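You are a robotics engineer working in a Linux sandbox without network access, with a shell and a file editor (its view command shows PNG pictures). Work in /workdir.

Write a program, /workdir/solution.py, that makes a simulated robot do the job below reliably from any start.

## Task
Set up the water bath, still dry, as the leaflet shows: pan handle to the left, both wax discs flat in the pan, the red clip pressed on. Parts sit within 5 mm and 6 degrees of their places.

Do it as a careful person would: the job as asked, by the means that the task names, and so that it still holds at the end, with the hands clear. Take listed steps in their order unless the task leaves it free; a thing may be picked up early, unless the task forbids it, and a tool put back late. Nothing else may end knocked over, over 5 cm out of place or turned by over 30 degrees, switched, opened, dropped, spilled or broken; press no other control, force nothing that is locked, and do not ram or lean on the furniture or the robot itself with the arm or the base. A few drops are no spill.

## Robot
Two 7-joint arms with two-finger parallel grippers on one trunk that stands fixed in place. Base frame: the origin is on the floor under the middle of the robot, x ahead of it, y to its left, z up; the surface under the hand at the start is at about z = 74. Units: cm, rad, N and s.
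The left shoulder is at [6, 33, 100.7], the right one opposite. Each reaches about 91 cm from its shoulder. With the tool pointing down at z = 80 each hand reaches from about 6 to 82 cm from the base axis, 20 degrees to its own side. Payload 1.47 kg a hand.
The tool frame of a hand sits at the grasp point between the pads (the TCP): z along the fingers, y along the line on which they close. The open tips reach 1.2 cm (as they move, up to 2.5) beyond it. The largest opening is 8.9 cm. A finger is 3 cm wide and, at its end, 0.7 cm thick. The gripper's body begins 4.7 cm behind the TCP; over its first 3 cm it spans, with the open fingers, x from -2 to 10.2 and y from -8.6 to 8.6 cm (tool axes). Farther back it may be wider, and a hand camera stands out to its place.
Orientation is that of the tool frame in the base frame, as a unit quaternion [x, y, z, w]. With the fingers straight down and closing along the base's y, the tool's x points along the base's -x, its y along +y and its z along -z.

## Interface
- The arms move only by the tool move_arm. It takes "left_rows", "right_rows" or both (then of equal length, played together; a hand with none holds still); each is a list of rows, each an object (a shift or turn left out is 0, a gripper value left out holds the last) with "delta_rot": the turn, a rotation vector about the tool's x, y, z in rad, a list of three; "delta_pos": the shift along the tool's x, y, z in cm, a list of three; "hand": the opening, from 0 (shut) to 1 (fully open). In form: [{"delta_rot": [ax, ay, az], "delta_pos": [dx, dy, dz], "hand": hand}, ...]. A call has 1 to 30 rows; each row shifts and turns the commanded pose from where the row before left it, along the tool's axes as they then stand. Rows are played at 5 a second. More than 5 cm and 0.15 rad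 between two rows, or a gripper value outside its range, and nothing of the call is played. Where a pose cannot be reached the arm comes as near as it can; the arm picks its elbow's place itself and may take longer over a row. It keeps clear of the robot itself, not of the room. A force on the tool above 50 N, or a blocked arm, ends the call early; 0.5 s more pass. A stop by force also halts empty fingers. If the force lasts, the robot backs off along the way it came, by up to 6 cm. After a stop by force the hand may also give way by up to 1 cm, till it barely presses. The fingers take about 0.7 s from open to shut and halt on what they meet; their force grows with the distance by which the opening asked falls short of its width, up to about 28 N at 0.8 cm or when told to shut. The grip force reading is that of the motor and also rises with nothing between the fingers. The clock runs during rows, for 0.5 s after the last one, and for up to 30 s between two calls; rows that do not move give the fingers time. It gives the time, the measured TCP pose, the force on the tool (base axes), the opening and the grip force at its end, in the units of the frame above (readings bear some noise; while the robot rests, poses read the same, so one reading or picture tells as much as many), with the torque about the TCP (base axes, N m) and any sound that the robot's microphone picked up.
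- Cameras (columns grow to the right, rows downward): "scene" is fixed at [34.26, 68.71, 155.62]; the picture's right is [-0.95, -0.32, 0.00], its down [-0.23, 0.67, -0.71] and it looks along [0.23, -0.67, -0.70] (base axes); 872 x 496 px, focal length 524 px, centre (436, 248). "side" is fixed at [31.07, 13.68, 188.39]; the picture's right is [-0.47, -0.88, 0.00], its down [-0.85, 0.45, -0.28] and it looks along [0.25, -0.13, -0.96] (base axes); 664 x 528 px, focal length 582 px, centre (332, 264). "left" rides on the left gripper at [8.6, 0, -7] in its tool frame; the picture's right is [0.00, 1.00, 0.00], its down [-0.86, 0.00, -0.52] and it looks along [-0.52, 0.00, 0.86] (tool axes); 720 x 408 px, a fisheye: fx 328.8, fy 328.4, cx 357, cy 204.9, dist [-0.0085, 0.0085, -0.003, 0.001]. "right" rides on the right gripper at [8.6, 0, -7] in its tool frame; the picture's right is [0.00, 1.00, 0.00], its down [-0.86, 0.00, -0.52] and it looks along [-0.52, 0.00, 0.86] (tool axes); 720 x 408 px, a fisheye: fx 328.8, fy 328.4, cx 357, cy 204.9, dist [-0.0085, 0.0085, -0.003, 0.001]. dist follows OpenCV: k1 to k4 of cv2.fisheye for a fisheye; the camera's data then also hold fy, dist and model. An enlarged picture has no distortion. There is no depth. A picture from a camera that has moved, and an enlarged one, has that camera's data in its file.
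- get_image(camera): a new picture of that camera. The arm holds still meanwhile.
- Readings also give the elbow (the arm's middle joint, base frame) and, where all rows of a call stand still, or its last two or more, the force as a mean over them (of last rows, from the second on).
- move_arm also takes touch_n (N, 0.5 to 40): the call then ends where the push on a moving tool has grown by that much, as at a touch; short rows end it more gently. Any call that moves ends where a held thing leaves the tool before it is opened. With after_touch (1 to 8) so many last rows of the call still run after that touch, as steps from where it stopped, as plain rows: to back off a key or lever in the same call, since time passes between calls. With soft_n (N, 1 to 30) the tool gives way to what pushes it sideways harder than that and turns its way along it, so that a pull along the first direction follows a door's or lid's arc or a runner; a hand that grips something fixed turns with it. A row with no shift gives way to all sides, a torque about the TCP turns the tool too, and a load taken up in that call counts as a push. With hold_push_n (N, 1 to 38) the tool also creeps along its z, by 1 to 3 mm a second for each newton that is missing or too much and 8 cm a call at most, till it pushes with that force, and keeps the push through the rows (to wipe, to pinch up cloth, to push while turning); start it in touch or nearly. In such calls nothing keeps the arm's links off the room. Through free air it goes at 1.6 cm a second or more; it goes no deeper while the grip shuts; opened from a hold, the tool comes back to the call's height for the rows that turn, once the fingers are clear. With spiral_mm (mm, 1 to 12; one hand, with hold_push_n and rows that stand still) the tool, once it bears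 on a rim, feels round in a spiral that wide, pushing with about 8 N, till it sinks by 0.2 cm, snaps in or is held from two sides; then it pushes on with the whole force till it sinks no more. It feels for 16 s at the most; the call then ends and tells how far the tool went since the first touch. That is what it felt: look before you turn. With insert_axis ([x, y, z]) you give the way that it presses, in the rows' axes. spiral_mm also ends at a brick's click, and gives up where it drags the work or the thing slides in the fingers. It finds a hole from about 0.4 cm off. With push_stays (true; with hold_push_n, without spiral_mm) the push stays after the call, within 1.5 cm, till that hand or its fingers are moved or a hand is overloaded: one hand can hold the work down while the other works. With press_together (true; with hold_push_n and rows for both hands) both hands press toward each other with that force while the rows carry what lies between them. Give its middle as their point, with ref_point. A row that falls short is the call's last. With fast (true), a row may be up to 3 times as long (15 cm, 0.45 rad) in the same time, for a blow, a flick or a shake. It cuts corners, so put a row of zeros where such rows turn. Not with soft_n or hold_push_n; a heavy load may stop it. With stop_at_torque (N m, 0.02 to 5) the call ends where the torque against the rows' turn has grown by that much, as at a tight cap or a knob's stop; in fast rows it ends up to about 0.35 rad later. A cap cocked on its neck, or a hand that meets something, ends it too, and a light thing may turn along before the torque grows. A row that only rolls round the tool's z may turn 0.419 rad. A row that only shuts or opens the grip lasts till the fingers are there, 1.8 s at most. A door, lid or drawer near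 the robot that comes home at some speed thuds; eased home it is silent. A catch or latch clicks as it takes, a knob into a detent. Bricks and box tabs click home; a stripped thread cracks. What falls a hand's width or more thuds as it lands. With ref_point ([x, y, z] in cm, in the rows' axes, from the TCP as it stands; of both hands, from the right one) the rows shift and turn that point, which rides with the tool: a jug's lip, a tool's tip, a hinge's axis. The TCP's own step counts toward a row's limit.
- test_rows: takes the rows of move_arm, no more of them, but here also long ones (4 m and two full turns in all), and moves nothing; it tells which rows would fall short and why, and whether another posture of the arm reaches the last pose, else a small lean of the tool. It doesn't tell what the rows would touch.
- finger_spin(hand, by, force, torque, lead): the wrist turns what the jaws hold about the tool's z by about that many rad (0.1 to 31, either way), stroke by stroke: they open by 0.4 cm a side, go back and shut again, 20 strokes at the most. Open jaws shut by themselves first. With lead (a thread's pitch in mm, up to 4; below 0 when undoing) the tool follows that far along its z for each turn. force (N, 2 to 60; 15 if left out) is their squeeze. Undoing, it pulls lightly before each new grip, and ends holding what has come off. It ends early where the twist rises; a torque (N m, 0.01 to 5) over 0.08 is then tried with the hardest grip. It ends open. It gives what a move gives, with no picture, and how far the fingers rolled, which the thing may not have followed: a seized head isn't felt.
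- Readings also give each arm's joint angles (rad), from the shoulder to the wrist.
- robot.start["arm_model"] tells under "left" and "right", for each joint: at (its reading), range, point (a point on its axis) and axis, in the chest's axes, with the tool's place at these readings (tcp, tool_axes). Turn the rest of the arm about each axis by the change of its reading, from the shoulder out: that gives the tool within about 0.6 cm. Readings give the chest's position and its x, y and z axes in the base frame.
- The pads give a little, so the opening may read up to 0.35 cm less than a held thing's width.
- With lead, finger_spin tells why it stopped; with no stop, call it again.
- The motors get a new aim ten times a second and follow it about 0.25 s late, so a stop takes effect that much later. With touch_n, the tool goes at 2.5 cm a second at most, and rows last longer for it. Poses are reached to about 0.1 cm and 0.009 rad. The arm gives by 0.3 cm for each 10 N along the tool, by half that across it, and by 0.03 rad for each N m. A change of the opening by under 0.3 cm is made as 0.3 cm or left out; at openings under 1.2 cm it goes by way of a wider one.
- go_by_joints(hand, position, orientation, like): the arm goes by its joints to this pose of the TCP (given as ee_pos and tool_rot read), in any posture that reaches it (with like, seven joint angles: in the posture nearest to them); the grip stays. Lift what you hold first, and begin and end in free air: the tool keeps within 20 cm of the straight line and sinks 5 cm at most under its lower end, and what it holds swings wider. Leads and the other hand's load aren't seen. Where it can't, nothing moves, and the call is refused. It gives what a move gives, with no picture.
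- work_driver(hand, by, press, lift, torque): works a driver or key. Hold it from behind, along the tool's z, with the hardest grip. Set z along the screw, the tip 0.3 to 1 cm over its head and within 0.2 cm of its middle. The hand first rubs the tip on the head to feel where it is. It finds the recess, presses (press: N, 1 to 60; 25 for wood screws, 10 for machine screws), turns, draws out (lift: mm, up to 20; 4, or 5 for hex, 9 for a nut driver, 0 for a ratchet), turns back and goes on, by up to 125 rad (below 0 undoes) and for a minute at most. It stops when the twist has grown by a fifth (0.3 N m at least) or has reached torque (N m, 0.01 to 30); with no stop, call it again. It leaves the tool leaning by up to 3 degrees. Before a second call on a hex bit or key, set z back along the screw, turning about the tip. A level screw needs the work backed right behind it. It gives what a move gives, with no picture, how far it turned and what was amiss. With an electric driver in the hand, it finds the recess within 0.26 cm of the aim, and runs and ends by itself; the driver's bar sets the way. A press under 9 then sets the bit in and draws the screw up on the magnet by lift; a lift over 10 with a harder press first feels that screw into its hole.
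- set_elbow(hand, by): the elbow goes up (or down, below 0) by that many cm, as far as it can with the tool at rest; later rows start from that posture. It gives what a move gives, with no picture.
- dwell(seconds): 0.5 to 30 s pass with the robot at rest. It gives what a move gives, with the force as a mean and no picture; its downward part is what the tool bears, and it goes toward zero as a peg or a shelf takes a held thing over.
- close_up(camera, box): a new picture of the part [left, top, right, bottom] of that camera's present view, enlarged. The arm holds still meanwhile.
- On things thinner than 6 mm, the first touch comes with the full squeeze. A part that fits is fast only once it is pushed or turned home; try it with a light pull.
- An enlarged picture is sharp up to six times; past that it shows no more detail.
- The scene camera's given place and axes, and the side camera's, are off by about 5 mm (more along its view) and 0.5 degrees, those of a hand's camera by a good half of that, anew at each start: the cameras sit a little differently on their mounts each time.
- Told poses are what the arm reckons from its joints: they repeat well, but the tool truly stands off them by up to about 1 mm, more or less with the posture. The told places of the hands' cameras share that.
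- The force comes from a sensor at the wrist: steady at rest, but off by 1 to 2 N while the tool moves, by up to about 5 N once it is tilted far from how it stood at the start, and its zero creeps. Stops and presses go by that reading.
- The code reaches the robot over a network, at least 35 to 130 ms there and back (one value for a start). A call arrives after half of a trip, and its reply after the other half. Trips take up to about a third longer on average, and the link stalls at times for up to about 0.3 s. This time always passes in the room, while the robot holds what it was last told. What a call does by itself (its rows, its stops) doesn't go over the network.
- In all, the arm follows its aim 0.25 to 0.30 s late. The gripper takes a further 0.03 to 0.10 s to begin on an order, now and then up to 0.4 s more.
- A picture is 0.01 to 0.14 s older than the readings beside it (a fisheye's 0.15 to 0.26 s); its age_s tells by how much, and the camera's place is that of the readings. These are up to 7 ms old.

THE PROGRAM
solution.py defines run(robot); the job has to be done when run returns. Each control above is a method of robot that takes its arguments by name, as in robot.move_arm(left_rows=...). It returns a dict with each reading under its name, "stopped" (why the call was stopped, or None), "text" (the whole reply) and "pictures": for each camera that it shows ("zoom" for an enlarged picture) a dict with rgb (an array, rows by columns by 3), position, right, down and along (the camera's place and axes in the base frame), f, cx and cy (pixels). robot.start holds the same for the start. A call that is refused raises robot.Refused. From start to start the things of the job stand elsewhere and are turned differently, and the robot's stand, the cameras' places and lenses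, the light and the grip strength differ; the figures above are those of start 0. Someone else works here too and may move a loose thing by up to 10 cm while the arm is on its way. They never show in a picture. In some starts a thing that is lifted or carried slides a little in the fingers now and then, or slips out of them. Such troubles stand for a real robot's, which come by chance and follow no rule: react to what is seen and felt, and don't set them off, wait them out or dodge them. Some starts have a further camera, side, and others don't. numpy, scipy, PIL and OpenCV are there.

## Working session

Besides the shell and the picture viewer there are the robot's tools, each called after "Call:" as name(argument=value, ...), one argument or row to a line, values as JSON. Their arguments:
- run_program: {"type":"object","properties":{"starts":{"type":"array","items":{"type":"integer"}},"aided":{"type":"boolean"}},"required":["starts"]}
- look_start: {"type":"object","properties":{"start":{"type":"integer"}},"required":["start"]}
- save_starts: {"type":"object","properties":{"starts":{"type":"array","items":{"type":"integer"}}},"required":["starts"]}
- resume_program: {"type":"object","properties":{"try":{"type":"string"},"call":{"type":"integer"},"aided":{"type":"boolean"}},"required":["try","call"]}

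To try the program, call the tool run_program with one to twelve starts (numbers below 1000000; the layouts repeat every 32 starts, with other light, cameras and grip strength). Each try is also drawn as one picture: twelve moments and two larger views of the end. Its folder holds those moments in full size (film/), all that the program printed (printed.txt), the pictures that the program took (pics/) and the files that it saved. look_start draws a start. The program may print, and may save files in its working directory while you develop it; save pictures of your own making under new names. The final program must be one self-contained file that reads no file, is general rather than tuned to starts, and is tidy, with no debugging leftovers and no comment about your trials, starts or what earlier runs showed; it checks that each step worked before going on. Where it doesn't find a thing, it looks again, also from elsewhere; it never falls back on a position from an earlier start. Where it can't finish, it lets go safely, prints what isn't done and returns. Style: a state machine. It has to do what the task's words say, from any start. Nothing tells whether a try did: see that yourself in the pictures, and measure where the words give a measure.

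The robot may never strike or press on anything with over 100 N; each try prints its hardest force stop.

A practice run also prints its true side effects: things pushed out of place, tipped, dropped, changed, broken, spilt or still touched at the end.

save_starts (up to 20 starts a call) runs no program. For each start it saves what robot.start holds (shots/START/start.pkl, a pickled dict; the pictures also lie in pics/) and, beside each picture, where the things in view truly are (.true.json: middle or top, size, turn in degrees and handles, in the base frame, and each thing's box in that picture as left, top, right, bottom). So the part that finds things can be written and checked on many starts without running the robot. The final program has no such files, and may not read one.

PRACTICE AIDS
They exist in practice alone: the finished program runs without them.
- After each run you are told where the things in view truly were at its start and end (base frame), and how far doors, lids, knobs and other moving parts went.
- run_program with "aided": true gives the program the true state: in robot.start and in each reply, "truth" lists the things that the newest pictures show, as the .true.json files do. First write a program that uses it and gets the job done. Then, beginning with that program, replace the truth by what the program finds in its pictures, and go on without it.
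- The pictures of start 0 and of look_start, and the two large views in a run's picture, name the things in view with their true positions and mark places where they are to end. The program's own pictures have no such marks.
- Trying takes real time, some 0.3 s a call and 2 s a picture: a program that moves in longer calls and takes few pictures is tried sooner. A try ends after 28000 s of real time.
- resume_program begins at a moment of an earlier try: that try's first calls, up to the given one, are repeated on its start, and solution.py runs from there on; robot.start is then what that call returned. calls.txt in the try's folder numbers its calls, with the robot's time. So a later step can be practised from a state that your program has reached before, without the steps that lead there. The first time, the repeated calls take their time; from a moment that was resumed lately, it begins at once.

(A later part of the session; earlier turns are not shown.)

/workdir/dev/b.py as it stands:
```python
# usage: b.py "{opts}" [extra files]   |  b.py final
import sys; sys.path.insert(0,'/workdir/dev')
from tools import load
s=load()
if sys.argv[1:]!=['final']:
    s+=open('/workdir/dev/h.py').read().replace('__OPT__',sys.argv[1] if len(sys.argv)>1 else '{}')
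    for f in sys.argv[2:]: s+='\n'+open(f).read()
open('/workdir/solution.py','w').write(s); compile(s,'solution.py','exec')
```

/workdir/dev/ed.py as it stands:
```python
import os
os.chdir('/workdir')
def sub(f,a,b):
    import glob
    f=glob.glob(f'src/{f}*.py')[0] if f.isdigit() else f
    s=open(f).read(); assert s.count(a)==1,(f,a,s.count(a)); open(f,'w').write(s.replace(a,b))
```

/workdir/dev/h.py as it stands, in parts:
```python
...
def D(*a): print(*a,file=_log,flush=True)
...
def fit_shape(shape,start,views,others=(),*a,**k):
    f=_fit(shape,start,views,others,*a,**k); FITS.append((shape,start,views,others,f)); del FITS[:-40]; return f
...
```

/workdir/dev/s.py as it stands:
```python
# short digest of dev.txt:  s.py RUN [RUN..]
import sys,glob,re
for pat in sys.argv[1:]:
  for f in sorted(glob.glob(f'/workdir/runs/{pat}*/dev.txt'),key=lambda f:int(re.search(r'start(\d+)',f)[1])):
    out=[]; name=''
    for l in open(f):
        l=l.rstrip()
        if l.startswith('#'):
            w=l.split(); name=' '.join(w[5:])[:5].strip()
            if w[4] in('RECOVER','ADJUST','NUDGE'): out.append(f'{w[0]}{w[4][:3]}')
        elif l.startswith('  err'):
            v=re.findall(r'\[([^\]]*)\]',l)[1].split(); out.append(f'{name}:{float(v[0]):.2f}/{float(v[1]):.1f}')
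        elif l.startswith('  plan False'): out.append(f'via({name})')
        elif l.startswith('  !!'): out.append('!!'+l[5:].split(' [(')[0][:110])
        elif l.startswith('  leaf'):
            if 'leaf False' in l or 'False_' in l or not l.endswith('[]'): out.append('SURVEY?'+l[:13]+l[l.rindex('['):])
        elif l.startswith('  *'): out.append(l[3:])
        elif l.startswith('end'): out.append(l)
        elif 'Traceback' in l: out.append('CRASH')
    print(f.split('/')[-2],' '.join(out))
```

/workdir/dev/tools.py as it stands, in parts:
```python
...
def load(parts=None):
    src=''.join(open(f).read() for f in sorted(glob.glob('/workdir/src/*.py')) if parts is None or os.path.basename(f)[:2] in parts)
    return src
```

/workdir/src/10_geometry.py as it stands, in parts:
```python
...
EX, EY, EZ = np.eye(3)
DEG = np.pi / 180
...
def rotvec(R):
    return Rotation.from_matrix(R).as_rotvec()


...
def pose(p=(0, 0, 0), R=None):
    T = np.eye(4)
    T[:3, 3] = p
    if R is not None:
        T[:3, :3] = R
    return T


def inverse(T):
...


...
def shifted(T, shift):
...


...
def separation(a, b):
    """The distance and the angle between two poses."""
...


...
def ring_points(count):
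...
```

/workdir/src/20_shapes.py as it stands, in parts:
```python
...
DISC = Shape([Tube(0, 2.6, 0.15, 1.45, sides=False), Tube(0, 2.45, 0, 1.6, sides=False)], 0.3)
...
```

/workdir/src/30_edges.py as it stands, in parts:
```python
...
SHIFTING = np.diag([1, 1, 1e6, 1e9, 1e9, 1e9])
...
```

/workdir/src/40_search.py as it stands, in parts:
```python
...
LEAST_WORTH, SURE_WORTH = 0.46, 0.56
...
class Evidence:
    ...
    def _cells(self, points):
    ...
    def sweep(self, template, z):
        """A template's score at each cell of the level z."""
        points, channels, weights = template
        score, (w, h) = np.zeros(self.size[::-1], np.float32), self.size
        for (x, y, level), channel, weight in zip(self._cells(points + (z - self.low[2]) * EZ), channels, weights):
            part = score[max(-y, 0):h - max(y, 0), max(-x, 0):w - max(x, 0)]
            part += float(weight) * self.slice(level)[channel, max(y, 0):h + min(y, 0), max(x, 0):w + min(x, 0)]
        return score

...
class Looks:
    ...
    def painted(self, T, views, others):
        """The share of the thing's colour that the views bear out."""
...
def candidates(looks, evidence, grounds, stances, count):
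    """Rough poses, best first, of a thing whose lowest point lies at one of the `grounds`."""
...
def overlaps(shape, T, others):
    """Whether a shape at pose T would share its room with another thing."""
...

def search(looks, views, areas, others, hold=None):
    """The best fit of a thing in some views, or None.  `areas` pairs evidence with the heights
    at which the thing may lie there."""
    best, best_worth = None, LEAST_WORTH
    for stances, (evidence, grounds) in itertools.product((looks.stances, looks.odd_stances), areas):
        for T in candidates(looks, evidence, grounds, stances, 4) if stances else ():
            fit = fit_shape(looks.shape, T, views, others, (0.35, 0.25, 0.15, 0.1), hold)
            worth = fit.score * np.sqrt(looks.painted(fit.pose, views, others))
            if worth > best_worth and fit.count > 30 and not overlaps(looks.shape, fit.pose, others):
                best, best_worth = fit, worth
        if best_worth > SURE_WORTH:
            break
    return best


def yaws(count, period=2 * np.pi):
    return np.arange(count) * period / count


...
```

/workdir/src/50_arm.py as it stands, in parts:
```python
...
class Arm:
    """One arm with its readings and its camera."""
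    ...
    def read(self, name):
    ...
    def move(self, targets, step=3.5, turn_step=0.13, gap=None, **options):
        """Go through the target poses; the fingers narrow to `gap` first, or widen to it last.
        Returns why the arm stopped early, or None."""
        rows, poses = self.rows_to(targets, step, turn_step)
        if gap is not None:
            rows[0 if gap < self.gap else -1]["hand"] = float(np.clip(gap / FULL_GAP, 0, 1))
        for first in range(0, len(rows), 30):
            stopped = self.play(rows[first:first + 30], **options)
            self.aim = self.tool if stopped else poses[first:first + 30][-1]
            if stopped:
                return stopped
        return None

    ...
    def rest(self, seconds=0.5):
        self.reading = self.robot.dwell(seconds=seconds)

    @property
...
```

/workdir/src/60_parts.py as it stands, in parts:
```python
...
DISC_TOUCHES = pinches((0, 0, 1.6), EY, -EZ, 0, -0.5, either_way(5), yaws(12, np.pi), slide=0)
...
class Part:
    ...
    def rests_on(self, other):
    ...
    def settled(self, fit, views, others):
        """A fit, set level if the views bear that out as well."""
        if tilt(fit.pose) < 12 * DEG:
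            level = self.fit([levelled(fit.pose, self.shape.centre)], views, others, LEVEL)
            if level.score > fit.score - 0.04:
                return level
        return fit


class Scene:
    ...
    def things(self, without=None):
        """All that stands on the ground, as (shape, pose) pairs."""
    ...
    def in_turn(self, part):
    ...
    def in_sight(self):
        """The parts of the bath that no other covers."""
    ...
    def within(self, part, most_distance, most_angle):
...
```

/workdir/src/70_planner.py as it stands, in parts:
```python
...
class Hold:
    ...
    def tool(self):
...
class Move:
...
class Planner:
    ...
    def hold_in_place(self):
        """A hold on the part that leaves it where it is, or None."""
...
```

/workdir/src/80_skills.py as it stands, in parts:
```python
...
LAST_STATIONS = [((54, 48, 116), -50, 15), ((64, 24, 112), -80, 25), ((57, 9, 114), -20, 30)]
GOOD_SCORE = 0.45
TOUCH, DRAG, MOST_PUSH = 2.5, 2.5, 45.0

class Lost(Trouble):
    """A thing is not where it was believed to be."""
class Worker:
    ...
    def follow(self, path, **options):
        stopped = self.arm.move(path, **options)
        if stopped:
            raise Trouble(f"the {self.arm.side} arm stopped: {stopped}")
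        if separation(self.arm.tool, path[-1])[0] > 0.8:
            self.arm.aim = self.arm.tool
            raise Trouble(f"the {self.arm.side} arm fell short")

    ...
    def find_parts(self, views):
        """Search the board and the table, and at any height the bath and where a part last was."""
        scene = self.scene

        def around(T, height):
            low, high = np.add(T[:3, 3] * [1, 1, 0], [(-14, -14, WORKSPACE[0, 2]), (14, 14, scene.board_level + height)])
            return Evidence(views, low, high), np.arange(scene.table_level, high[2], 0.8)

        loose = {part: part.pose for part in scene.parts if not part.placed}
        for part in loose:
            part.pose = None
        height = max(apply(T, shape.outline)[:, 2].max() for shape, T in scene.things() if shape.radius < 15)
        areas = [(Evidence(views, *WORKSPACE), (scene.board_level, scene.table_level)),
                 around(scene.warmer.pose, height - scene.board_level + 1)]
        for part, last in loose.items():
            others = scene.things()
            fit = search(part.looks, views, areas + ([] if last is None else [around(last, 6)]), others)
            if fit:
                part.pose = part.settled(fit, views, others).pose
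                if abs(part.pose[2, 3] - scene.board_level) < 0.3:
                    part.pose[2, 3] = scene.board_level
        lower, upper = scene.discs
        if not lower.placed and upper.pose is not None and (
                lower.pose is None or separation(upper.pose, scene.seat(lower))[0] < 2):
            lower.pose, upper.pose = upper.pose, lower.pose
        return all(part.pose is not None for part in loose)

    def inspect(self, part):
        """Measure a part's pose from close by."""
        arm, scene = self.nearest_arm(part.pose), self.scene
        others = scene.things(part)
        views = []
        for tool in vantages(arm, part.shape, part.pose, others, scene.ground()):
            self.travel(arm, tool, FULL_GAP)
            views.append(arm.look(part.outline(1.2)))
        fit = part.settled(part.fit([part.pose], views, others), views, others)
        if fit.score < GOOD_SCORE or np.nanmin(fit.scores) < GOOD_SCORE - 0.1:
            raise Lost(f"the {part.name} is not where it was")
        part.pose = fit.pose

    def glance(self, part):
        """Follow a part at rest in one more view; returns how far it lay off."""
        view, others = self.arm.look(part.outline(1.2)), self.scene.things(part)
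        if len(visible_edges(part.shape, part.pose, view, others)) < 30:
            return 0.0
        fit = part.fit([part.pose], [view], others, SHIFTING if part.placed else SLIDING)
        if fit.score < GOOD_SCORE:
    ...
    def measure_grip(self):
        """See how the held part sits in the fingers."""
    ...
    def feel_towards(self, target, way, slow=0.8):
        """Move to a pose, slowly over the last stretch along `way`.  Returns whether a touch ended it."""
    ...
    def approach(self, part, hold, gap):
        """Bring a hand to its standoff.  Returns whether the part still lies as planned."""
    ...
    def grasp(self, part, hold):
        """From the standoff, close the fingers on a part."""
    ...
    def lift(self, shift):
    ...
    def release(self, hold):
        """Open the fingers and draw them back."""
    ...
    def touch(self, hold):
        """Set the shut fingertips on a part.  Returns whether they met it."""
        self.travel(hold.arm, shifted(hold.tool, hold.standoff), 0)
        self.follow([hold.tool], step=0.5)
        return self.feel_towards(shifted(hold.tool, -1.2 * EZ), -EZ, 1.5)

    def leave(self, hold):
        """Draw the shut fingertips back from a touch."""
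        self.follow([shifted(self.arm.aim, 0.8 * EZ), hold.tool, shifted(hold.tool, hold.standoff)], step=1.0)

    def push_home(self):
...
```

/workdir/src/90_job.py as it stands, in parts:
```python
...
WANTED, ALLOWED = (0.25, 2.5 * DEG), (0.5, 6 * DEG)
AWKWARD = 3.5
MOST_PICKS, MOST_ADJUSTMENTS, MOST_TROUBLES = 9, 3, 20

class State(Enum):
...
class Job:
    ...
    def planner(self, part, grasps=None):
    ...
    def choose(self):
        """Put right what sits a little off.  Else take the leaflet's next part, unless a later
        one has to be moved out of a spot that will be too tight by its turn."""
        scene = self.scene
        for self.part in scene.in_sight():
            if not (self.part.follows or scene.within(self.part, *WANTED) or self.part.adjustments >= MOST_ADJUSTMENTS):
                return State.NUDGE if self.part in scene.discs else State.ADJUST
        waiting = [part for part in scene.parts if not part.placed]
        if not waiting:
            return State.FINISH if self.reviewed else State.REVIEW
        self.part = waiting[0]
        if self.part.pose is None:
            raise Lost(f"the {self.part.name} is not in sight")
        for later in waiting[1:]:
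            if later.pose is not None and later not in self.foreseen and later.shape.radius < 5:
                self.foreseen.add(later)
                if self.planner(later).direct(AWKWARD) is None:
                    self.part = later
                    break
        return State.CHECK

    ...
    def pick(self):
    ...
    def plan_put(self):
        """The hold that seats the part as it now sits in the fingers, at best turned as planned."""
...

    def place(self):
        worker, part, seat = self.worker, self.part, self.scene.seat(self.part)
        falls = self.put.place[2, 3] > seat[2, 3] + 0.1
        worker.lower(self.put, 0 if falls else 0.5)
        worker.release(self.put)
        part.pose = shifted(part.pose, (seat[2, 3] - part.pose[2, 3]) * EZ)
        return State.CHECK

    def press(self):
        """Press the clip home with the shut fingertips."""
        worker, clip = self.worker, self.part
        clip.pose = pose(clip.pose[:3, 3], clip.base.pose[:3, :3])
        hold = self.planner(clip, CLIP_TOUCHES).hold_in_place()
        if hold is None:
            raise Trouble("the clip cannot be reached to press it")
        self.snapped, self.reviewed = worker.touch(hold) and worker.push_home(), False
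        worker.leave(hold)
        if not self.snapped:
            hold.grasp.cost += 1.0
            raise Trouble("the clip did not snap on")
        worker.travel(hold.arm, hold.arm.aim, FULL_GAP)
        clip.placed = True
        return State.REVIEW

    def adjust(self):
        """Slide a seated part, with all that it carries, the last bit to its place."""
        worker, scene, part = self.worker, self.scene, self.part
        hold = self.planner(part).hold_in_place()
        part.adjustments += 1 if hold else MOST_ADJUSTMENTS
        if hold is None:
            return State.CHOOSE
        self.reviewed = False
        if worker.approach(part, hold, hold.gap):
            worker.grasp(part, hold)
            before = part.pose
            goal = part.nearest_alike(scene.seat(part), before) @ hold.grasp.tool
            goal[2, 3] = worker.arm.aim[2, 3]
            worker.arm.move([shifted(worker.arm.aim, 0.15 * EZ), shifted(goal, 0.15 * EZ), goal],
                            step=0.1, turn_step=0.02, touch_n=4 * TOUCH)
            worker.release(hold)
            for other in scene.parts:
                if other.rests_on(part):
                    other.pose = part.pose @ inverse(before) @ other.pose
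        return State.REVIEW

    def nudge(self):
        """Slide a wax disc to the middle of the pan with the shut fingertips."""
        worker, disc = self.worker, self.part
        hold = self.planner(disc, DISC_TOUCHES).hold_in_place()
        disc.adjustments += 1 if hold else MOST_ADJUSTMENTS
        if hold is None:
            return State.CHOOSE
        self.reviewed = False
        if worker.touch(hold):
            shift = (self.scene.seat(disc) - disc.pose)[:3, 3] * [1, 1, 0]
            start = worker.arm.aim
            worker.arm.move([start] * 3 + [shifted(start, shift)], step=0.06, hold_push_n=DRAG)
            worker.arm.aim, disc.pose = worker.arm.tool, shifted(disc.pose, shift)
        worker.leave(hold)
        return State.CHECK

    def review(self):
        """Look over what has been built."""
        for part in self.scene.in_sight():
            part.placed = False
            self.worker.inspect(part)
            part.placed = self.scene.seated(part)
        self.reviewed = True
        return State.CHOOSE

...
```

View /workdir/tmp/a.png

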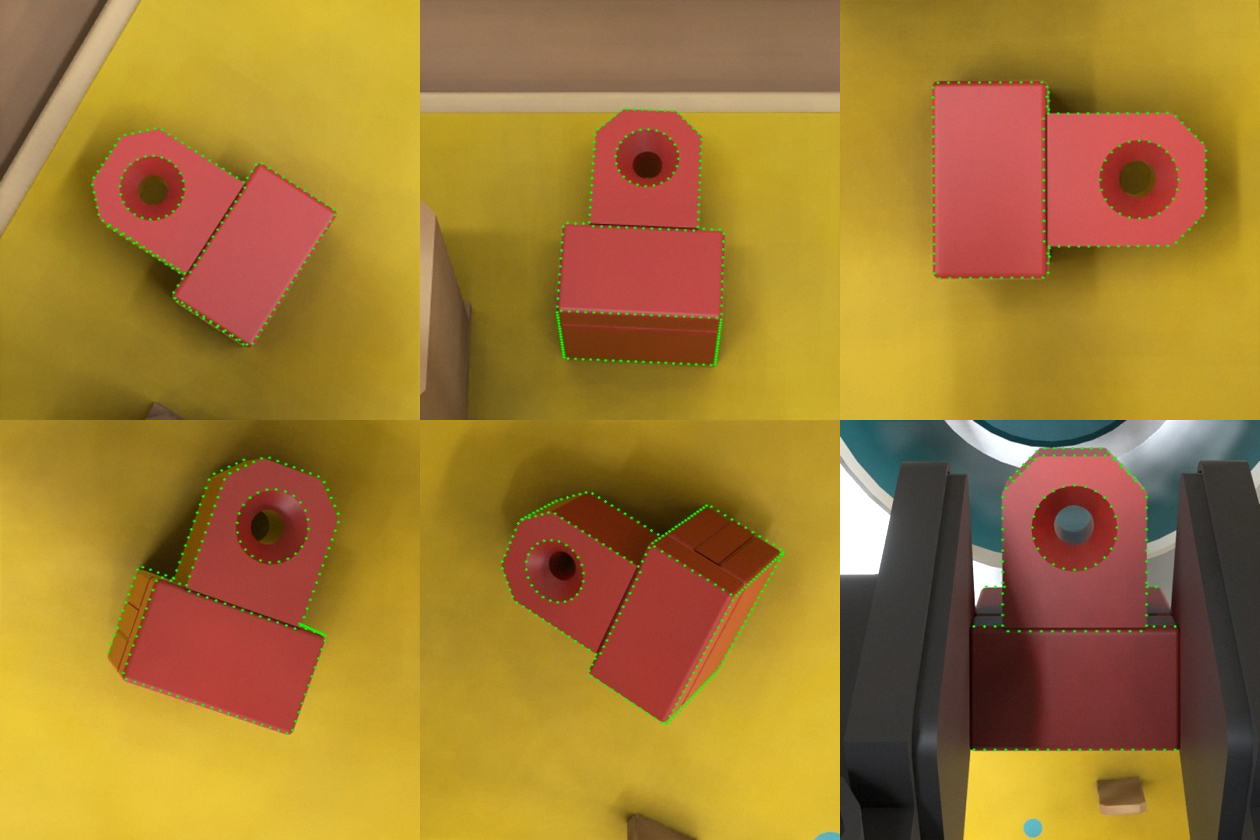

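```bash
cd /workdir; cp -r src tmp/src_bak2; python3 - <<'E'
import sys; sys.path.insert(0,'dev')
from ed import sub
# sweep crash
sub('40','''        score, (w, h) = np.zeros(self.size[::-1], np.float32), self.size
        for (x, y, level), channel, weight in zip(self._cells(points + (z - self.low[2]) * EZ), channels, weights):
''','''        score, (w, h) = np.zeros(self.size[::-1], np.float32), self.size
        cells = self._cells(points + (z - self.low[2]) * EZ)
        cells[:, :2] = np.clip(cells[:, :2], -self.size, self.size)
        for (x, y, level), channel, weight in zip(cells, channels, weights):
''')
# resync
sub('50','''        self.reading = self.robot.dwell(seconds=seconds)
''','''        """Stand still, and go on from where the tool has truly come to."""
        self.reading = self.robot.dwell(seconds=seconds)
        self.aim = self.tool
''')
sub('50','''by=15)
''','''by=15)
        self.aim = self.tool
''')
sub('80','''        if separation(self.arm.tool, path[-1])[0] > 0.8:
            self.arm.aim = self.arm.tool
            raise''','''        miss = separation(self.arm.tool, path[-1])[0]
        if miss > 0.25:
            self.arm.aim = self.arm.tool
        if miss > 1.0:
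            raise''')
# level warmer
sub('80','''        fit = part.settled(part.fit([part.pose], views, others), views, others)
        if fit.score < GOOD_SCORE or np.nanmin(fit.scores) < GOOD_SCORE - 0.1:
            raise Lost(f"the {part.name} is not where it was")
        part.pose = fit.pose
''','''        fit = part.settled(part.fit([part.pose], views, others), views, others)
        if fit.score < GOOD_SCORE or np.nanmin(fit.scores) < GOOD_SCORE - 0.1:
            raise Lost(f"the {part.name} is not where it was")
        part.pose = fit.pose
        lower, upper = scene.discs
        if part is upper and lower.placed:
            starts = [lower.pose] + [shifted(lower.pose, shift) for shift in 0.5 * ring_points(6)]
            fit = lower.fit(starts, views, scene.things(lower), SHIFTING)
            if fit.score > GOOD_SCORE and fit.count > 20:
                lower.pose = fit.pose
''')
sub('60','''            if level.score > fit.score - 0.04:''','''            if level.score > fit.score - 0.04 or self.base is None:''')
sub('80','''        self.follow([shifted(self.arm.aim, 0.8 * EZ), hold.tool, shifted(hold.tool, hold.standoff)], step=1.0)
''','''        self.arm.move([shifted(self.arm.aim, 0.8 * EZ)], step=0.4)
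        self.arm.rest()
        self.follow([shifted(hold.tool, hold.standoff)], step=1.0)
''')
sub('80','''        return self.feel_towards(shifted(hold.tool, -1.2 * EZ), -EZ, 1.5)
''','''        return self.feel_towards(shifted(hold.tool, -1.5 * EZ), -EZ, 1.8)
''')
sub('80','TOUCH, DRAG, MOST_PUSH = 2.5, 2.5, 45.0','TOUCH, MOST_PUSH = 2.5, 45.0')
s=open('src/90_job.py').read()
a=s.index('    def place(self):'); b=s.index('    def press(self):')
s=s[:a]+'''    def place(self):
        """Lower the part onto its seat, and let go."""
        worker, part = self.worker, self.part
        if not (part.follows or part.falls[0]):
            worker.lower(self.put, -NEAR)
            worker.measure_grip()
            self.put = self.plan_put()
        seat = self.scene.seat(part)
        worker.lower(self.put, 0 if self.put.place[2, 3] > seat[2, 3] + 0.1 else 0.5)
        worker.release(self.put)
        part.pose = shifted(part.pose, (seat[2, 3] - part.pose[2, 3]) * EZ)
        if not part.placed:
            return State.CHECK
        for rider in self.scene.parts:
            if rider.rests_on(part):
                rider.pose = part.pose @ inverse(self.move.pick.place) @ rider.pose
        return State.REVIEW

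'''+s[b:]
a=s.index('    def adjust(self):'); b=s.index('    def review(self):')
s=s[:a]+'''    def adjust(self):
        """Lift a seated part a little, with all that it carries, to place it better."""
        worker, part = self.worker, self.part
        hold = self.planner(part).hold_in_place()
        part.adjustments += 1 if hold else MOST_ADJUSTMENTS
        if hold is None:
            return State.CHOOSE
        self.move, self.put, self.reviewed = Move(hold, hold), hold, False
        hold.grasp.cost += 0.3
        if not worker.approach(part, hold, hold.gap):
            return State.REVIEW
        worker.grasp(part, hold)
        worker.lift(NEAR * EZ)
        return State.PLACE

    def nudge(self):
        """Slide the wax discs with the shut fingertips: under a light push the upper one slides
        on the lower one, and under a firm push both go together."""
        worker, (lower, upper) = self.worker, self.scene.discs
        hold = self.planner(upper, DISC_TOUCHES).hold_in_place()
        low, high = [(self.scene.seat(disc) - disc.pose)[:3, 3] * [1, 1, 0] for disc in (lower, upper)]
        alone = np.linalg.norm(high - low) > WANTED[0] and upper.adjustments % 2 == 0
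        shift, push, discs = (high - low, 1.0, [upper]) if alone else ((high + low) / 2, 5.0, [lower, upper])
        upper.adjustments += 1 if hold else MOST_ADJUSTMENTS
        if hold is None or np.linalg.norm(shift) < 0.15:
            return State.CHOOSE
        self.reviewed = False
        if worker.touch(hold):
            start = worker.arm.aim
            worker.arm.move([start] * 4 + [shifted(start, 1.15 * shift)], step=0.4, hold_push_n=push)
            for disc in discs:
                disc.pose = shifted(disc.pose, shift)
        worker.leave(hold)
        return State.CHECK

'''+s[b:]
open('src/90_job.py','w').write(s)
sub('90','''        for self.part in scene.in_sight():
            if not (self.part.follows or scene.within(self.part, *WANTED) or self.part.adjustments >= MOST_ADJUSTMENTS):
                return State.NUDGE if self.part in scene.discs else State.ADJUST
''','''        lower, upper = scene.discs
        for self.part in scene.in_sight():
            if self.part.follows or self.part is lower or self.part.adjustments >= MOST_ADJUSTMENTS:
                continue
            if not all(scene.within(part, *WANTED) for part in (scene.discs if self.part is upper else [self.part])):
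                return State.NUDGE if self.part is upper else State.ADJUST
''')
sub('90','AWKWARD = 3.5\n','AWKWARD, NEAR = 3.5, 0.9\n')
# harness: log aim errors
sub('dev/h.py','''DEPTH=0
''','''DEPTH=0
_mv=Arm.move
def move(a,targets,*x,**k):
    r=_mv(a,targets,*x,**k)
    if not r: print('   miss',a.tool[:3,3]-a.aim[:3,3],rotvec(a.tool[:3,:3]@a.aim[:3,:3].T)/DEG,file=_jl,flush=True)
    return r
Arm.move=move
''')
E
cat > dev/x3.py <<'E'
def experiment(job):
    w=job.worker; sc=job.scene; lo,up=sc.discs
    def truth():
        t=[x for x in ROBOT.truth if x['name'] in('wax disc',)]
        D('  * true',np.array([x['centre'][:2] for x in sorted(t,key=lambda x:x['centre'][2])]).ravel(),'est',lo.pose[:2,3],up.pose[:2,3],'lower fits',[(round(f[4].score,2),f[4].count) for f in FITS if f[0] is DISC][-21::3])
    w.inspect(up); truth()
    for shift,push in (((0,.3,0),5),((.1,.7,0),1),((.5,0,0),1),((-.5,-.4,0),5),((-.4,0,0),1)):
        hold=job.planner(up,DISC_TOUCHES).hold_in_place(); shift=np.array(shift); w.touch(hold); start=w.arm.aim
        w.arm.move([start]*4+[shifted(start,1.15*shift)],step=.4,hold_push_n=push); D('  * drag',shift,push,w.arm.read('contact_force'))
        up.pose=shifted(up.pose,shift); w.leave(hold); w.inspect(up); truth()
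E
python3 dev/b.py "{'views':1,'resume':'/workdir/runs/030_start3/s329_ADJUST.pkl'}" dev/x3.py
```

```text
(no output)
```

Call:
resume_program(
  try="030_start3",
  call=329,
  aided=true,
)

```text
start 3: the program ran to its end; ended at 786 s after 76 calls; force stops 0; side effects: none; picture: runs/035_start3/film.png
truly, at the start (base frame, cm): enamel pot middle [75.9, 37.0, 78.3], turned -147.0 degrees; trivet middle [50.0, 41.1, 76.1], turned 138.0 degrees; steam collar middle [69.2, -33.6, 76.7], turned -180.0 degrees; melting pan middle [49.4, -25.5, 80.4], turned 17.0 degrees; wax disc middle [52.3, 16.8, 76.1], turned -63.0 degrees; wax disc middle [72.1, 16.9, 76.1], turned -61.0 degrees; dial thermometer middle [48.8, 0.2, 77.2], turned 91.0 degrees; thermometer clip middle [54.8, -7.9, 76.4], turned 7.0 degrees; wax warmer middle [62.4, 3.0, 78.2], turned -90.0 degrees; yellow work board middle [62.0, 3.0, 76.9], turned -90.0 degrees
truly, at the end (base frame, cm): enamel pot middle [63.0, 3.1, 84.1], turned 90.0 degrees; steam collar middle [62.9, 2.9, 87.8], turned -90.0 degrees; melting pan middle [63.0, 7.8, 88.2], turned -91.0 degrees; wax disc middle [62.8, 3.1, 85.9], turned -22.0 degrees; wax disc middle [62.7, 2.8, 84.3], turned 35.0 degrees; dial thermometer middle [61.9, 27.2, 77.2], turned 180.0 degrees; thermometer clip middle [54.8, -7.9, 76.4], turned 7.0 degrees; wax warmer middle [62.4, 3.0, 78.2], turned -90.0 degrees; yellow work board middle [62.0, 3.0, 76.9], turned -90.0 degrees; water bath leaflet middle [91.7, -0.3, 87.3], turned -95.0 degrees
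```

```bash
cd /workdir; grep -v 'move_arm\|inspect' runs/035*/dev.txt | sed 's/np.float64//g' | cut -c1-220
```

```text
  * true [63.   3.  63.1  2.3] est [63.02  2.94] [63.11  2.23] lower fits [((0.88), 47), ((0.26), 71), ((0.33), 67), ((0.38), 68), ((0.24), 84), ((0.39), 53), ((0.46), 46)]
  * drag [0.  0.3 0. ] 5 [-0.8 -1.8  4.6]
  * true [63.1  3.2 63.2  2.6] est [63.07  3.06] [63.13  2.53] lower fits [((0.91), 22), ((0.3), 58), ((0.45), 51), ((0.39), 52), ((0.19), 52), ((0.39), 47), ((0.47), 31)]
  * drag [0.1 0.7 0. ] 1 [-0.5 -0.4  0.6]
  * true [63.1  3.2 63.3  3.5] est [63.06  3.19] [63.22  3.42] lower fits [((0.88), 40), ((0.38), 55), ((0.53), 43), ((0.49), 34), ((0.58), 30), ((0.32), 63), ((0.17), 76)]
  * drag [0.5 0.  0. ] 1 [-1.8  0.4  2.1]
  * true [63.1  3.2 63.8  3.5] est [63.05  3.12] [63.76  3.45] lower fits [((0.88), 49), ((0.36), 37), ((0.33), 26), ((0.37), 44), ((0.36), 55), ((0.51), 52), ((0.46), 51)]
  * drag [-0.5 -0.4  0. ] 5 [0.6 0.3 3.7]
  * true [62.7  2.8 63.3  3.1] est [62.67  2.73] [63.21  3.07] lower fits [((0.34), 41), ((0.32), 57), ((0.22), 47), ((0.27), 81), ((0.58), 53), ((0.96), 58), ((0.37), 56)]
  * drag [-0.4  0.   0. ] 1 [-0.2  0.5  2.2]
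  * true [62.7  2.8 62.8  3.1] est [62.66  2.72] [62.71  3.05] lower fits [((0.92), 74), ((0.46), 91), ((0.41), 49), ((0.56), 34), ((0.4), 53), ((0.32), 96), ((0.53), 95)]
end #405 t786 w142
```

```bash
cd /workdir; python3 - <<'E'
import sys; sys.path.insert(0,'dev')
from ed import sub
s=open('src/40_search.py').read()
a=s.index('def search(looks'); b=s.index('def yaws(')
s=s[:a]+'''def search(looks, views, areas, others, hold=None, hints=()):
    """The best fit of a thing in some views, or None.  `areas` pairs evidence with the heights
    at which the thing may lie there, and `hints` are poses to try first."""
    def rounds():
        yield hints, [(shape, T) for shape, T in others if shape is looks.shape]
        for stances, (evidence, grounds) in itertools.product((looks.stances, looks.odd_stances), areas):
            if stances:
                yield candidates(looks, evidence, grounds, stances, 4), others

    best, best_worth = None, LEAST_WORTH
    for starts, solid in rounds():
        for T in starts:
            fit = fit_shape(looks.shape, T, views, others, (0.35, 0.25, 0.15, 0.1), hold)
            worth = fit.score * np.sqrt(looks.painted(fit.pose, views, others))
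            if worth > best_worth and fit.count > 30 and not overlaps(looks.shape, fit.pose, solid):
                best, best_worth = fit, worth
        if best_worth > SURE_WORTH:
            break
    return best


'''+s[b:]
open('src/40_search.py','w').write(s)
sub('80','''            fit = search(part.looks, views, areas + ([] if last is None else [around(last, 6)]), others)
''','''            hints = [scene.seat(part)] * scene.in_turn(part) * (part.picks > 0) + [last] * (last is not None)
            nearby = [] if last is None else [around(last, 6)]
            fit = search(part.looks, views, areas + nearby, others, hints=hints)
''')
sub('80','if fit.score > GOOD_SCORE and fit.count > 20:','if fit.score > SURE_SCORE and fit.count > 20:')
sub('80','GOOD_SCORE = 0.45','GOOD_SCORE, SURE_SCORE = 0.45, 0.7')
E
python3 dev/b.py "{'views':1,'set':{'MOST_TROUBLES':4}}"
```

```text
(no output)
```

Call:
run_program(
  starts=[1,2,4,6,7,8],
)

```text
start 1: the program ran to its end; ended at 1221 s after 702 calls; force stops 0; side effects: none; picture: runs/036_start1/film.png
truly, at the start (base frame, cm): enamel pot middle [73.2, 42.2, 78.3], turned 148.0 degrees; trivet middle [51.7, 42.1, 76.1], turned 29.0 degrees; steam collar middle [73.2, -27.1, 76.7], turned -65.0 degrees; melting pan middle [52.5, -17.2, 80.4], turned -90.0 degrees; wax disc middle [55.7, 24.9, 76.1], turned -4.0 degrees; wax disc middle [63.0, 22.5, 76.1], turned -90.0 degrees; dial thermometer middle [74.0, 17.9, 77.2], turned -12.0 degrees; thermometer clip middle [74.7, -9.8, 76.4], turned 177.0 degrees; wax warmer middle [62.4, 8.0, 78.2], turned -90.0 degrees; yellow work board middle [62.0, 8.0, 76.9], turned -90.0 degrees
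truly, at the end (base frame, cm): enamel pot middle [63.0, 8.0, 84.1], turned 90.0 degrees; trivet middle [64.3, 8.6, 82.3], turned 31.0 degrees; steam collar middle [63.2, 7.9, 87.8], turned -91.0 degrees; melting pan middle [63.2, 12.7, 88.2], turned -92.0 degrees; wax disc middle [63.3, 8.0, 84.3], turned -162.0 degrees; wax disc middle [63.1, 8.0, 85.9], turned 136.0 degrees; dial thermometer middle [73.6, 18.0, 77.2], turned -12.0 degrees; thermometer clip middle [63.0, 4.2, 92.8], turned -92.0 degrees
pick: the pan is not where it was
press: the clip did not snap on
press: the clip did not snap on
plan: the thermometer cannot be grasped where it lies
Not done: the thermometer is not in place

start 2: the program ran to its end; ended at 1188 s after 663 calls; force stops 0; side effects: none; picture: runs/036_start2/film.png
truly, at the start (base frame, cm): enamel pot middle [73.2, 41.7, 78.3], turned 170.0 degrees; trivet middle [54.0, 41.3, 76.1], turned -140.0 degrees; steam collar middle [77.2, -25.5, 76.7], turned -151.0 degrees; melting pan middle [55.0, -22.5, 80.4], turned 7.0 degrees; wax disc middle [51.3, 9.8, 76.1], turned -71.0 degrees; wax disc middle [59.9, 22.9, 76.1], turned 3.0 degrees; dial thermometer middle [74.5, 27.0, 77.2], turned 53.0 degrees; thermometer clip middle [65.2, -5.2, 76.4], turned 17.0 degrees; wax warmer middle [67.4, 8.0, 78.2], turned -90.0 degrees; yellow work board middle [67.0, 8.0, 76.9], turned -90.0 degrees
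truly, at the end (base frame, cm): enamel pot middle [68.1, 8.0, 84.1], turned 90.0 degrees; trivet middle [68.1, 6.6, 82.3], turned -90.0 degrees; steam collar middle [68.0, 7.9, 87.8], turned -90.0 degrees; melting pan middle [68.4, 12.5, 88.2], turned -96.0 degrees; wax disc middle [67.7, 7.5, 84.3], turned 104.0 degrees; wax disc middle [68.3, 8.6, 85.9], turned 2.0 degrees; dial thermometer middle [67.3, 7.3, 87.8], turned -78.0 degrees; thermometer clip middle [67.5, 4.0, 92.8], turned -96.0 degrees
plan: the thermometer cannot be grasped where it lies
check: the thermometer is not where it was
review: the upper wax disc is not where it was
adjust: the fingers met something on their way to the pan
Not done: the pan is not within its tolerance; the lower wax disc is not in place; the upper wax disc is not in place; the thermometer is not in place

start 4: the program ran to its end; ended at 1144 s after 637 calls; force stops 0; side effects: none; picture: runs/036_start4/film.png
truly, at the start (base frame, cm): enamel pot middle [69.5, 31.5, 78.3], turned 0.0 degrees; trivet middle [53.1, 41.1, 76.1], turned -146.0 degrees; steam collar middle [70.8, -30.4, 76.7], turned -38.0 degrees; melting pan middle [52.5, -22.1, 80.4], turned -90.0 degrees; wax disc middle [45.6, 20.1, 76.0], turned -88.0 degrees; wax disc middle [65.5, 16.7, 76.1], turned 35.0 degrees; dial thermometer middle [76.9, -1.3, 77.2], turned 168.0 degrees; thermometer clip middle [60.4, -11.2, 76.4], turned -66.0 degrees; wax warmer middle [62.4, 3.0, 78.2], turned -90.0 degrees; yellow work board middle [62.0, 3.0, 76.9], turned -90.0 degrees
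truly, at the end (base frame, cm): enamel pot middle [63.2, 3.1, 84.1], turned -89.0 degrees; trivet middle [61.9, 3.8, 82.3], turned 150.0 degrees; steam collar middle [63.4, 3.0, 87.8], turned -90.0 degrees; melting pan middle [63.3, 7.9, 88.2], turned -90.0 degrees; wax disc middle [63.1, 3.2, 85.9], turned 131.0 degrees; wax disc middle [63.3, 3.1, 84.3], turned -171.0 degrees; dial thermometer middle [76.5, -1.2, 77.2], turned 168.0 degrees; thermometer clip middle [63.3, -0.6, 92.8], turned -91.0 degrees
set_down: the left arm stopped: stopped in row 5 (left hand): the held thing left the tool; the commanded pose is now the measured one
set_down: the left arm stopped: stopped in row 7 (left hand): the held thing left the tool; the commanded pose is now the measured one
pick: the clip is not seen in the fingers
adjust: the pan is not where it was
Not done: the pan is not within its tolerance; the thermometer is not in place

start 6: the program ran to its end; ended at 720 s after 350 calls; force stops 0; side effects: none; picture: runs/036_start6/film.png
truly, at the start (base frame, cm): enamel pot middle [79.1, 47.3, 78.3], turned 92.0 degrees; trivet middle [58.0, 51.2, 76.1], turned 125.0 degrees; steam collar middle [73.3, -19.9, 76.7], turned 69.0 degrees; melting pan middle [55.4, -20.7, 80.4], turned 77.0 degrees; wax disc middle [54.0, 19.2, 76.1], turned 93.0 degrees; wax disc middle [74.5, 25.4, 76.1], turned -129.0 degrees; dial thermometer middle [70.6, 1.0, 77.2], turned -117.0 degrees; thermometer clip middle [62.8, 0.1, 76.4], turned 152.0 degrees
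truly, at the end (base frame, cm): enamel pot middle [67.9, 13.0, 84.1], turned 90.0 degrees; trivet middle [66.7, 13.7, 82.3], turned 150.0 degrees; steam collar middle [68.0, 13.1, 87.8], turned 90.0 degrees; melting pan middle [65.1, -16.0, 78.4], turned 42.0 degrees; wax disc middle [54.0, 19.2, 76.1], turned 93.0 degrees; wax disc middle [67.1, 33.1, 76.1], turned 6.0 degrees; dial thermometer middle [70.4, 0.7, 77.2], turned -117.0 degrees; thermometer clip middle [62.8, 0.1, 76.4], turned 152.0 degrees
pick: the fingers missed the pan
choose: the pan is not in sight
choose: the pan is not in sight
choose: the pan is not in sight
Not done: the pan is not in place; the lower wax disc is not in place; the upper wax disc is not in place; the clip is not in place; the thermometer is not in place

start 7: the program ran to its end; ended at 958 s after 562 calls; force stops 0; side effects: none; picture: runs/036_start7/film.png
truly, at the start (base frame, cm): enamel pot middle [72.2, 32.0, 78.3], turned -43.0 degrees; trivet middle [48.2, 29.5, 76.1], turned -40.0 degrees; steam collar middle [68.4, -35.4, 76.7], turned -10.0 degrees; melting pan middle [50.4, -32.2, 80.4], turned -92.0 degrees; wax disc middle [45.1, 6.5, 75.8], turned 38.0 degrees; wax disc middle [63.0, 12.5, 76.1], turned -90.0 degrees; dial thermometer middle [54.5, 13.3, 77.2], turned -84.0 degrees; thermometer clip middle [62.0, -14.5, 76.4], turned 88.0 degrees; wax warmer middle [62.4, -2.0, 78.2], turned -90.0 degrees; yellow work board middle [62.0, -2.0, 76.9], turned -90.0 degrees
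truly, at the end (base frame, cm): enamel pot middle [63.1, -2.0, 84.1], turned -90.0 degrees; trivet middle [61.8, -1.2, 82.3], turned 150.0 degrees; steam collar middle [63.1, -1.9, 87.8], turned 90.0 degrees; melting pan middle [63.1, 2.9, 88.2], turned -90.0 degrees; wax disc middle [63.2, -1.9, 85.9], turned -134.0 degrees; wax disc middle [63.2, -1.9, 84.3], turned 104.0 degrees; dial thermometer middle [63.1, -4.8, 91.7], turned -172.0 degrees; thermometer clip middle [63.1, -5.6, 92.8], turned -90.0 degrees
The water bath is set up.

start 8: the program ran to its end; ended at 846 s after 483 calls; force stops 0; side effects: none; picture: runs/036_start8/film.png
truly, at the start (base frame, cm): enamel pot middle [71.5, 37.6, 78.3], turned 65.0 degrees; trivet middle [49.2, 40.6, 76.1], turned 27.0 degrees; steam collar middle [69.0, -25.5, 76.7], turned -90.0 degrees; melting pan middle [52.5, -22.2, 80.4], turned -90.0 degrees; wax disc middle [56.4, 18.1, 76.1], turned -5.0 degrees; wax disc middle [68.9, 15.9, 76.1], turned -173.0 degrees; dial thermometer middle [49.6, -7.7, 77.2], turned 105.0 degrees; thermometer clip middle [77.4, -9.0, 76.4], turned 92.0 degrees; wax warmer middle [62.4, 3.0, 78.2], turned -90.0 degrees; yellow work board middle [62.0, 3.0, 76.9], turned -90.0 degrees
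truly, at the end (base frame, cm): enamel pot middle [63.0, 3.1, 84.1], turned 90.0 degrees; trivet middle [64.2, 3.8, 82.3], turned 30.0 degrees; steam collar middle [63.0, 3.1, 87.8], turned -90.0 degrees; melting pan middle [63.1, 8.0, 88.2], turned -92.0 degrees; wax disc middle [63.0, 3.2, 85.9], turned -39.0 degrees; wax disc middle [63.0, 3.2, 84.3], turned -140.0 degrees; dial thermometer middle [62.9, 0.2, 91.7], turned 159.0 degrees; thermometer clip middle [62.8, -0.6, 92.8], turned -92.0 degrees
check: the pan is not where it was
The water bath is set up.
```

```bash
cd /workdir; python3 dev/s.py 036
```

```text
036_start1 via(upper) via(clip) pot:0.12/0.1 trive:0.13/0.4 colla:0.19/0.4 !!Lost('the pan is not where it was') #216REC pan:0.25/2.0 lower:0.25/0.0 upper:0.22/0.0 clip:0.17/0.2 !!Trouble('the clip did not snap on') #442REC #484ADJ #520ADJ #520ADJ clip:0.01/2.7 !!Trouble('the clip did not snap on') #592REC clip:0.15/3.2 !!Trouble('the thermometer cannot be grasped where it lies')  FINAL pot:0.05/0.2 tri:0.15/0.4 col:0.33/0.8 pan:0.07/1.7 low:0.21/0.4 upp:0.08/0.0 cli:0.02/0.0 the:NO end #702 t1221 w1173
036_start2 pot:0.07/0.2 trive:0.08/0.4 colla:0.10/0.1 pan:0.07/0.0 lower:0.12/0.0 upper:0.11/0.0 clip:0.25/3.7 !!Trouble('the thermometer cannot be grasped where it lies') #368REC via(therm) !!Lost('the thermometer is not where it was') #527REC SURVEY?  leaf True c['thermometer'] !!Lost('the upper wax disc is not where it was') #587REC SURVEY?  leaf True c['upper wax disc', 'thermometer'] #655ADJ !!Lost('the fingers met something on their way to the pan')  FINAL pot:0.11/0.2 tri:0.09/0.4 col:0.22/0.2 pan:0.31/6.3 low:NO upp:NO cli:0.07/0.1 the:NO end #663 t1188 w1083
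036_start4 via(lower) !!Trouble('the left arm stopped: stopped in row 5 (left hand): the held thing left the tool; the commanded pose  #53REC via(lower) !!Trouble('the left arm stopped: stopped in row 7 (left hand): the held thing left the tool; the commanded pose  #92REC via(lower) pot:0.20/0.6 trive:0.09/0.1 colla:0.19/0.1 pan:0.23/2.3 lower:0.45/0.0 #328ADJ #363ADJ upper:1.10/0.0 #403NUD upper:0.65/0.0 #421NUD upper:0.14/0.0 !!Trouble('the clip is not seen in the fingers') #458REC clip:0.15/1.0 #627ADJ !!Lost('the pan is not where it was')  FINAL pot:0.26/0.6 tri:0.12/0.1 col:0.25/0.1 pan:0.50/3.1 low:0.27/0.0 upp:0.44/0.0 cli:0.06/3.1 the:NO end #637 t1144 w1029
036_start6 via(upper) pot:0.05/0.3 trive:0.08/0.0 colla:0.08/0.3 !!Lost('the fingers missed the pan') #199REC SURVEY?  leaf True c['pan'] !!Lost('the pan is not in sight') #248REC SURVEY?  leaf True c['pan'] !!Lost('the pan is not in sight') #297REC SURVEY?  leaf True c['pan'] !!Lost('the pan is not in sight')  FINAL pot:0.21/0.3 tri:0.14/0.0 col:0.07/0.3 pan:NO low:NO upp:NO cli:NO the:NO end #350 t720 w638
036_start7 via(lower) pot:0.05/0.3 trive:0.06/0.3 colla:0.14/0.1 pan:0.11/0.5 lower:0.16/0.0 upper:0.44/0.0 #282NUD upper:0.13/0.0 via(clip) clip:0.09/3.7 therm:0.28/0.0 #513ADJ  FINAL pot:0.12/0.3 tri:0.09/0.3 col:0.13/0.1 pan:0.06/0.1 low:0.07/0.1 upp:0.18/0.0 cli:0.27/2.0 the:0.23/1.2 end #562 t958 w890
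036_start8 via(clip) via(therm) pot:0.13/0.1 trive:0.17/0.0 colla:0.13/0.2 !!Lost('the pan is not where it was') #200REC pan:0.08/0.6 lower:0.18/0.0 upper:0.15/0.0 clip:0.17/0.2 therm:0.14/0.0  FINAL pot:0.10/0.1 tri:0.18/0.0 col:0.19/0.0 pan:0.11/2.0 low:0.17/0.0 upp:0.21/0.0 cli:0.11/0.4 the:0.14/0.0 end #483 t846 w750
```

```bash
cd /workdir; sed -n '/CHECK pan/,/RECOVER/p' runs/036_start6/dev.txt | head -16 | cut -c1-190; awk '($1>=188 && $1<=201)' runs/036_start6/joints.txt | cut -d' ' -f1,3-5,20-24 | paste - - ; python3 - <<'E'
import cv2,glob,numpy as np
fs=sorted(glob.glob('runs/036_start6/v1[89]*pan*.jpg')); print(fs)
a=np.hstack([cv2.imread(f) for f in fs])
import pickle
d=pickle.load(open(sorted(glob.glob('runs/036_start6/survey*.pkl'))[0],'rb')); print(len(d['views']))
b=np.hstack([cv2.resize(v['rgb'][:,:,::-1],(420,420)) for v in d['views'][:3]])
cv2.imwrite('tmp/a.png',np.vstack([a[:,:1260],b]))
E
```

```text
#182 t328 w324 cpu41 CHECK pan
  #189 inspect pan 0.71 [0.67 0.75] 884 d [ 0.06 -0.07  0.08  0.   -0.    0.04] at [ 56.42 -15.94  75.42] tilt 0.0 hd 76.8
#189 t346 w334 cpu42 PLAN pan
  plan True 2.0 l w0.65 g2.2 c1.0 sl15 at[ 54.52 -12.21  83.93] cam-148 -> l w0.65 g1.4 c0.8 sl15 at[70.57  9.84 91.59] cam45
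#189 t346 w336 cpu43 PICK pan
  #193 glance pan 0.57 [0.57] 404 d [-0.08 -0.05 -0.   -0.    0.   -0.23] at [ 56.34 -15.99  75.42] tilt 0.0 hd 76.6
   #195 move_arm stop:  ['heard: thud'] [0.  0.3 0.3]
  !! Lost('the fingers missed the pan') [(array([ 0.49,  0.87,  0.35,  0.95, -0.02,  1.42, -1.86]), array([ 54.45, -12.26,  91.43]))]
#199 t367 w348 cpu43 RECOVER pan
190 55.96 -49.93 111.02 8.88 -0.2 -0.4 0.4	191 54.55 -12.12 91.38 2.27 -0.1 0.2 -0.1
194 54.44 -12.23 91.5 2.27 0.2 -0.3 0.1	195 54.42 -12.26 84.75 2.27 0.0 0.3 0.3
196 54.41 -12.26 83.94 2.27 0.1 0.0 0.3	197 54.4 -12.26 83.94 0.0 0.0 -0.2 -0.1
198 54.4 -12.26 83.93 2.27 0.2 -0.3 0.1	199 54.43 -12.26 91.56 2.27 0.3 -0.3 0.5
200 54.41 -12.28 95.47 2.27 0.0 -0.1 0.7	201 59.71 28.98 111.03 2.27 -0.1 0.1 0.4
['runs/036_start6/v189_insp_pan.jpg', 'runs/036_start6/v193_glan_pan.jpg']
6
```

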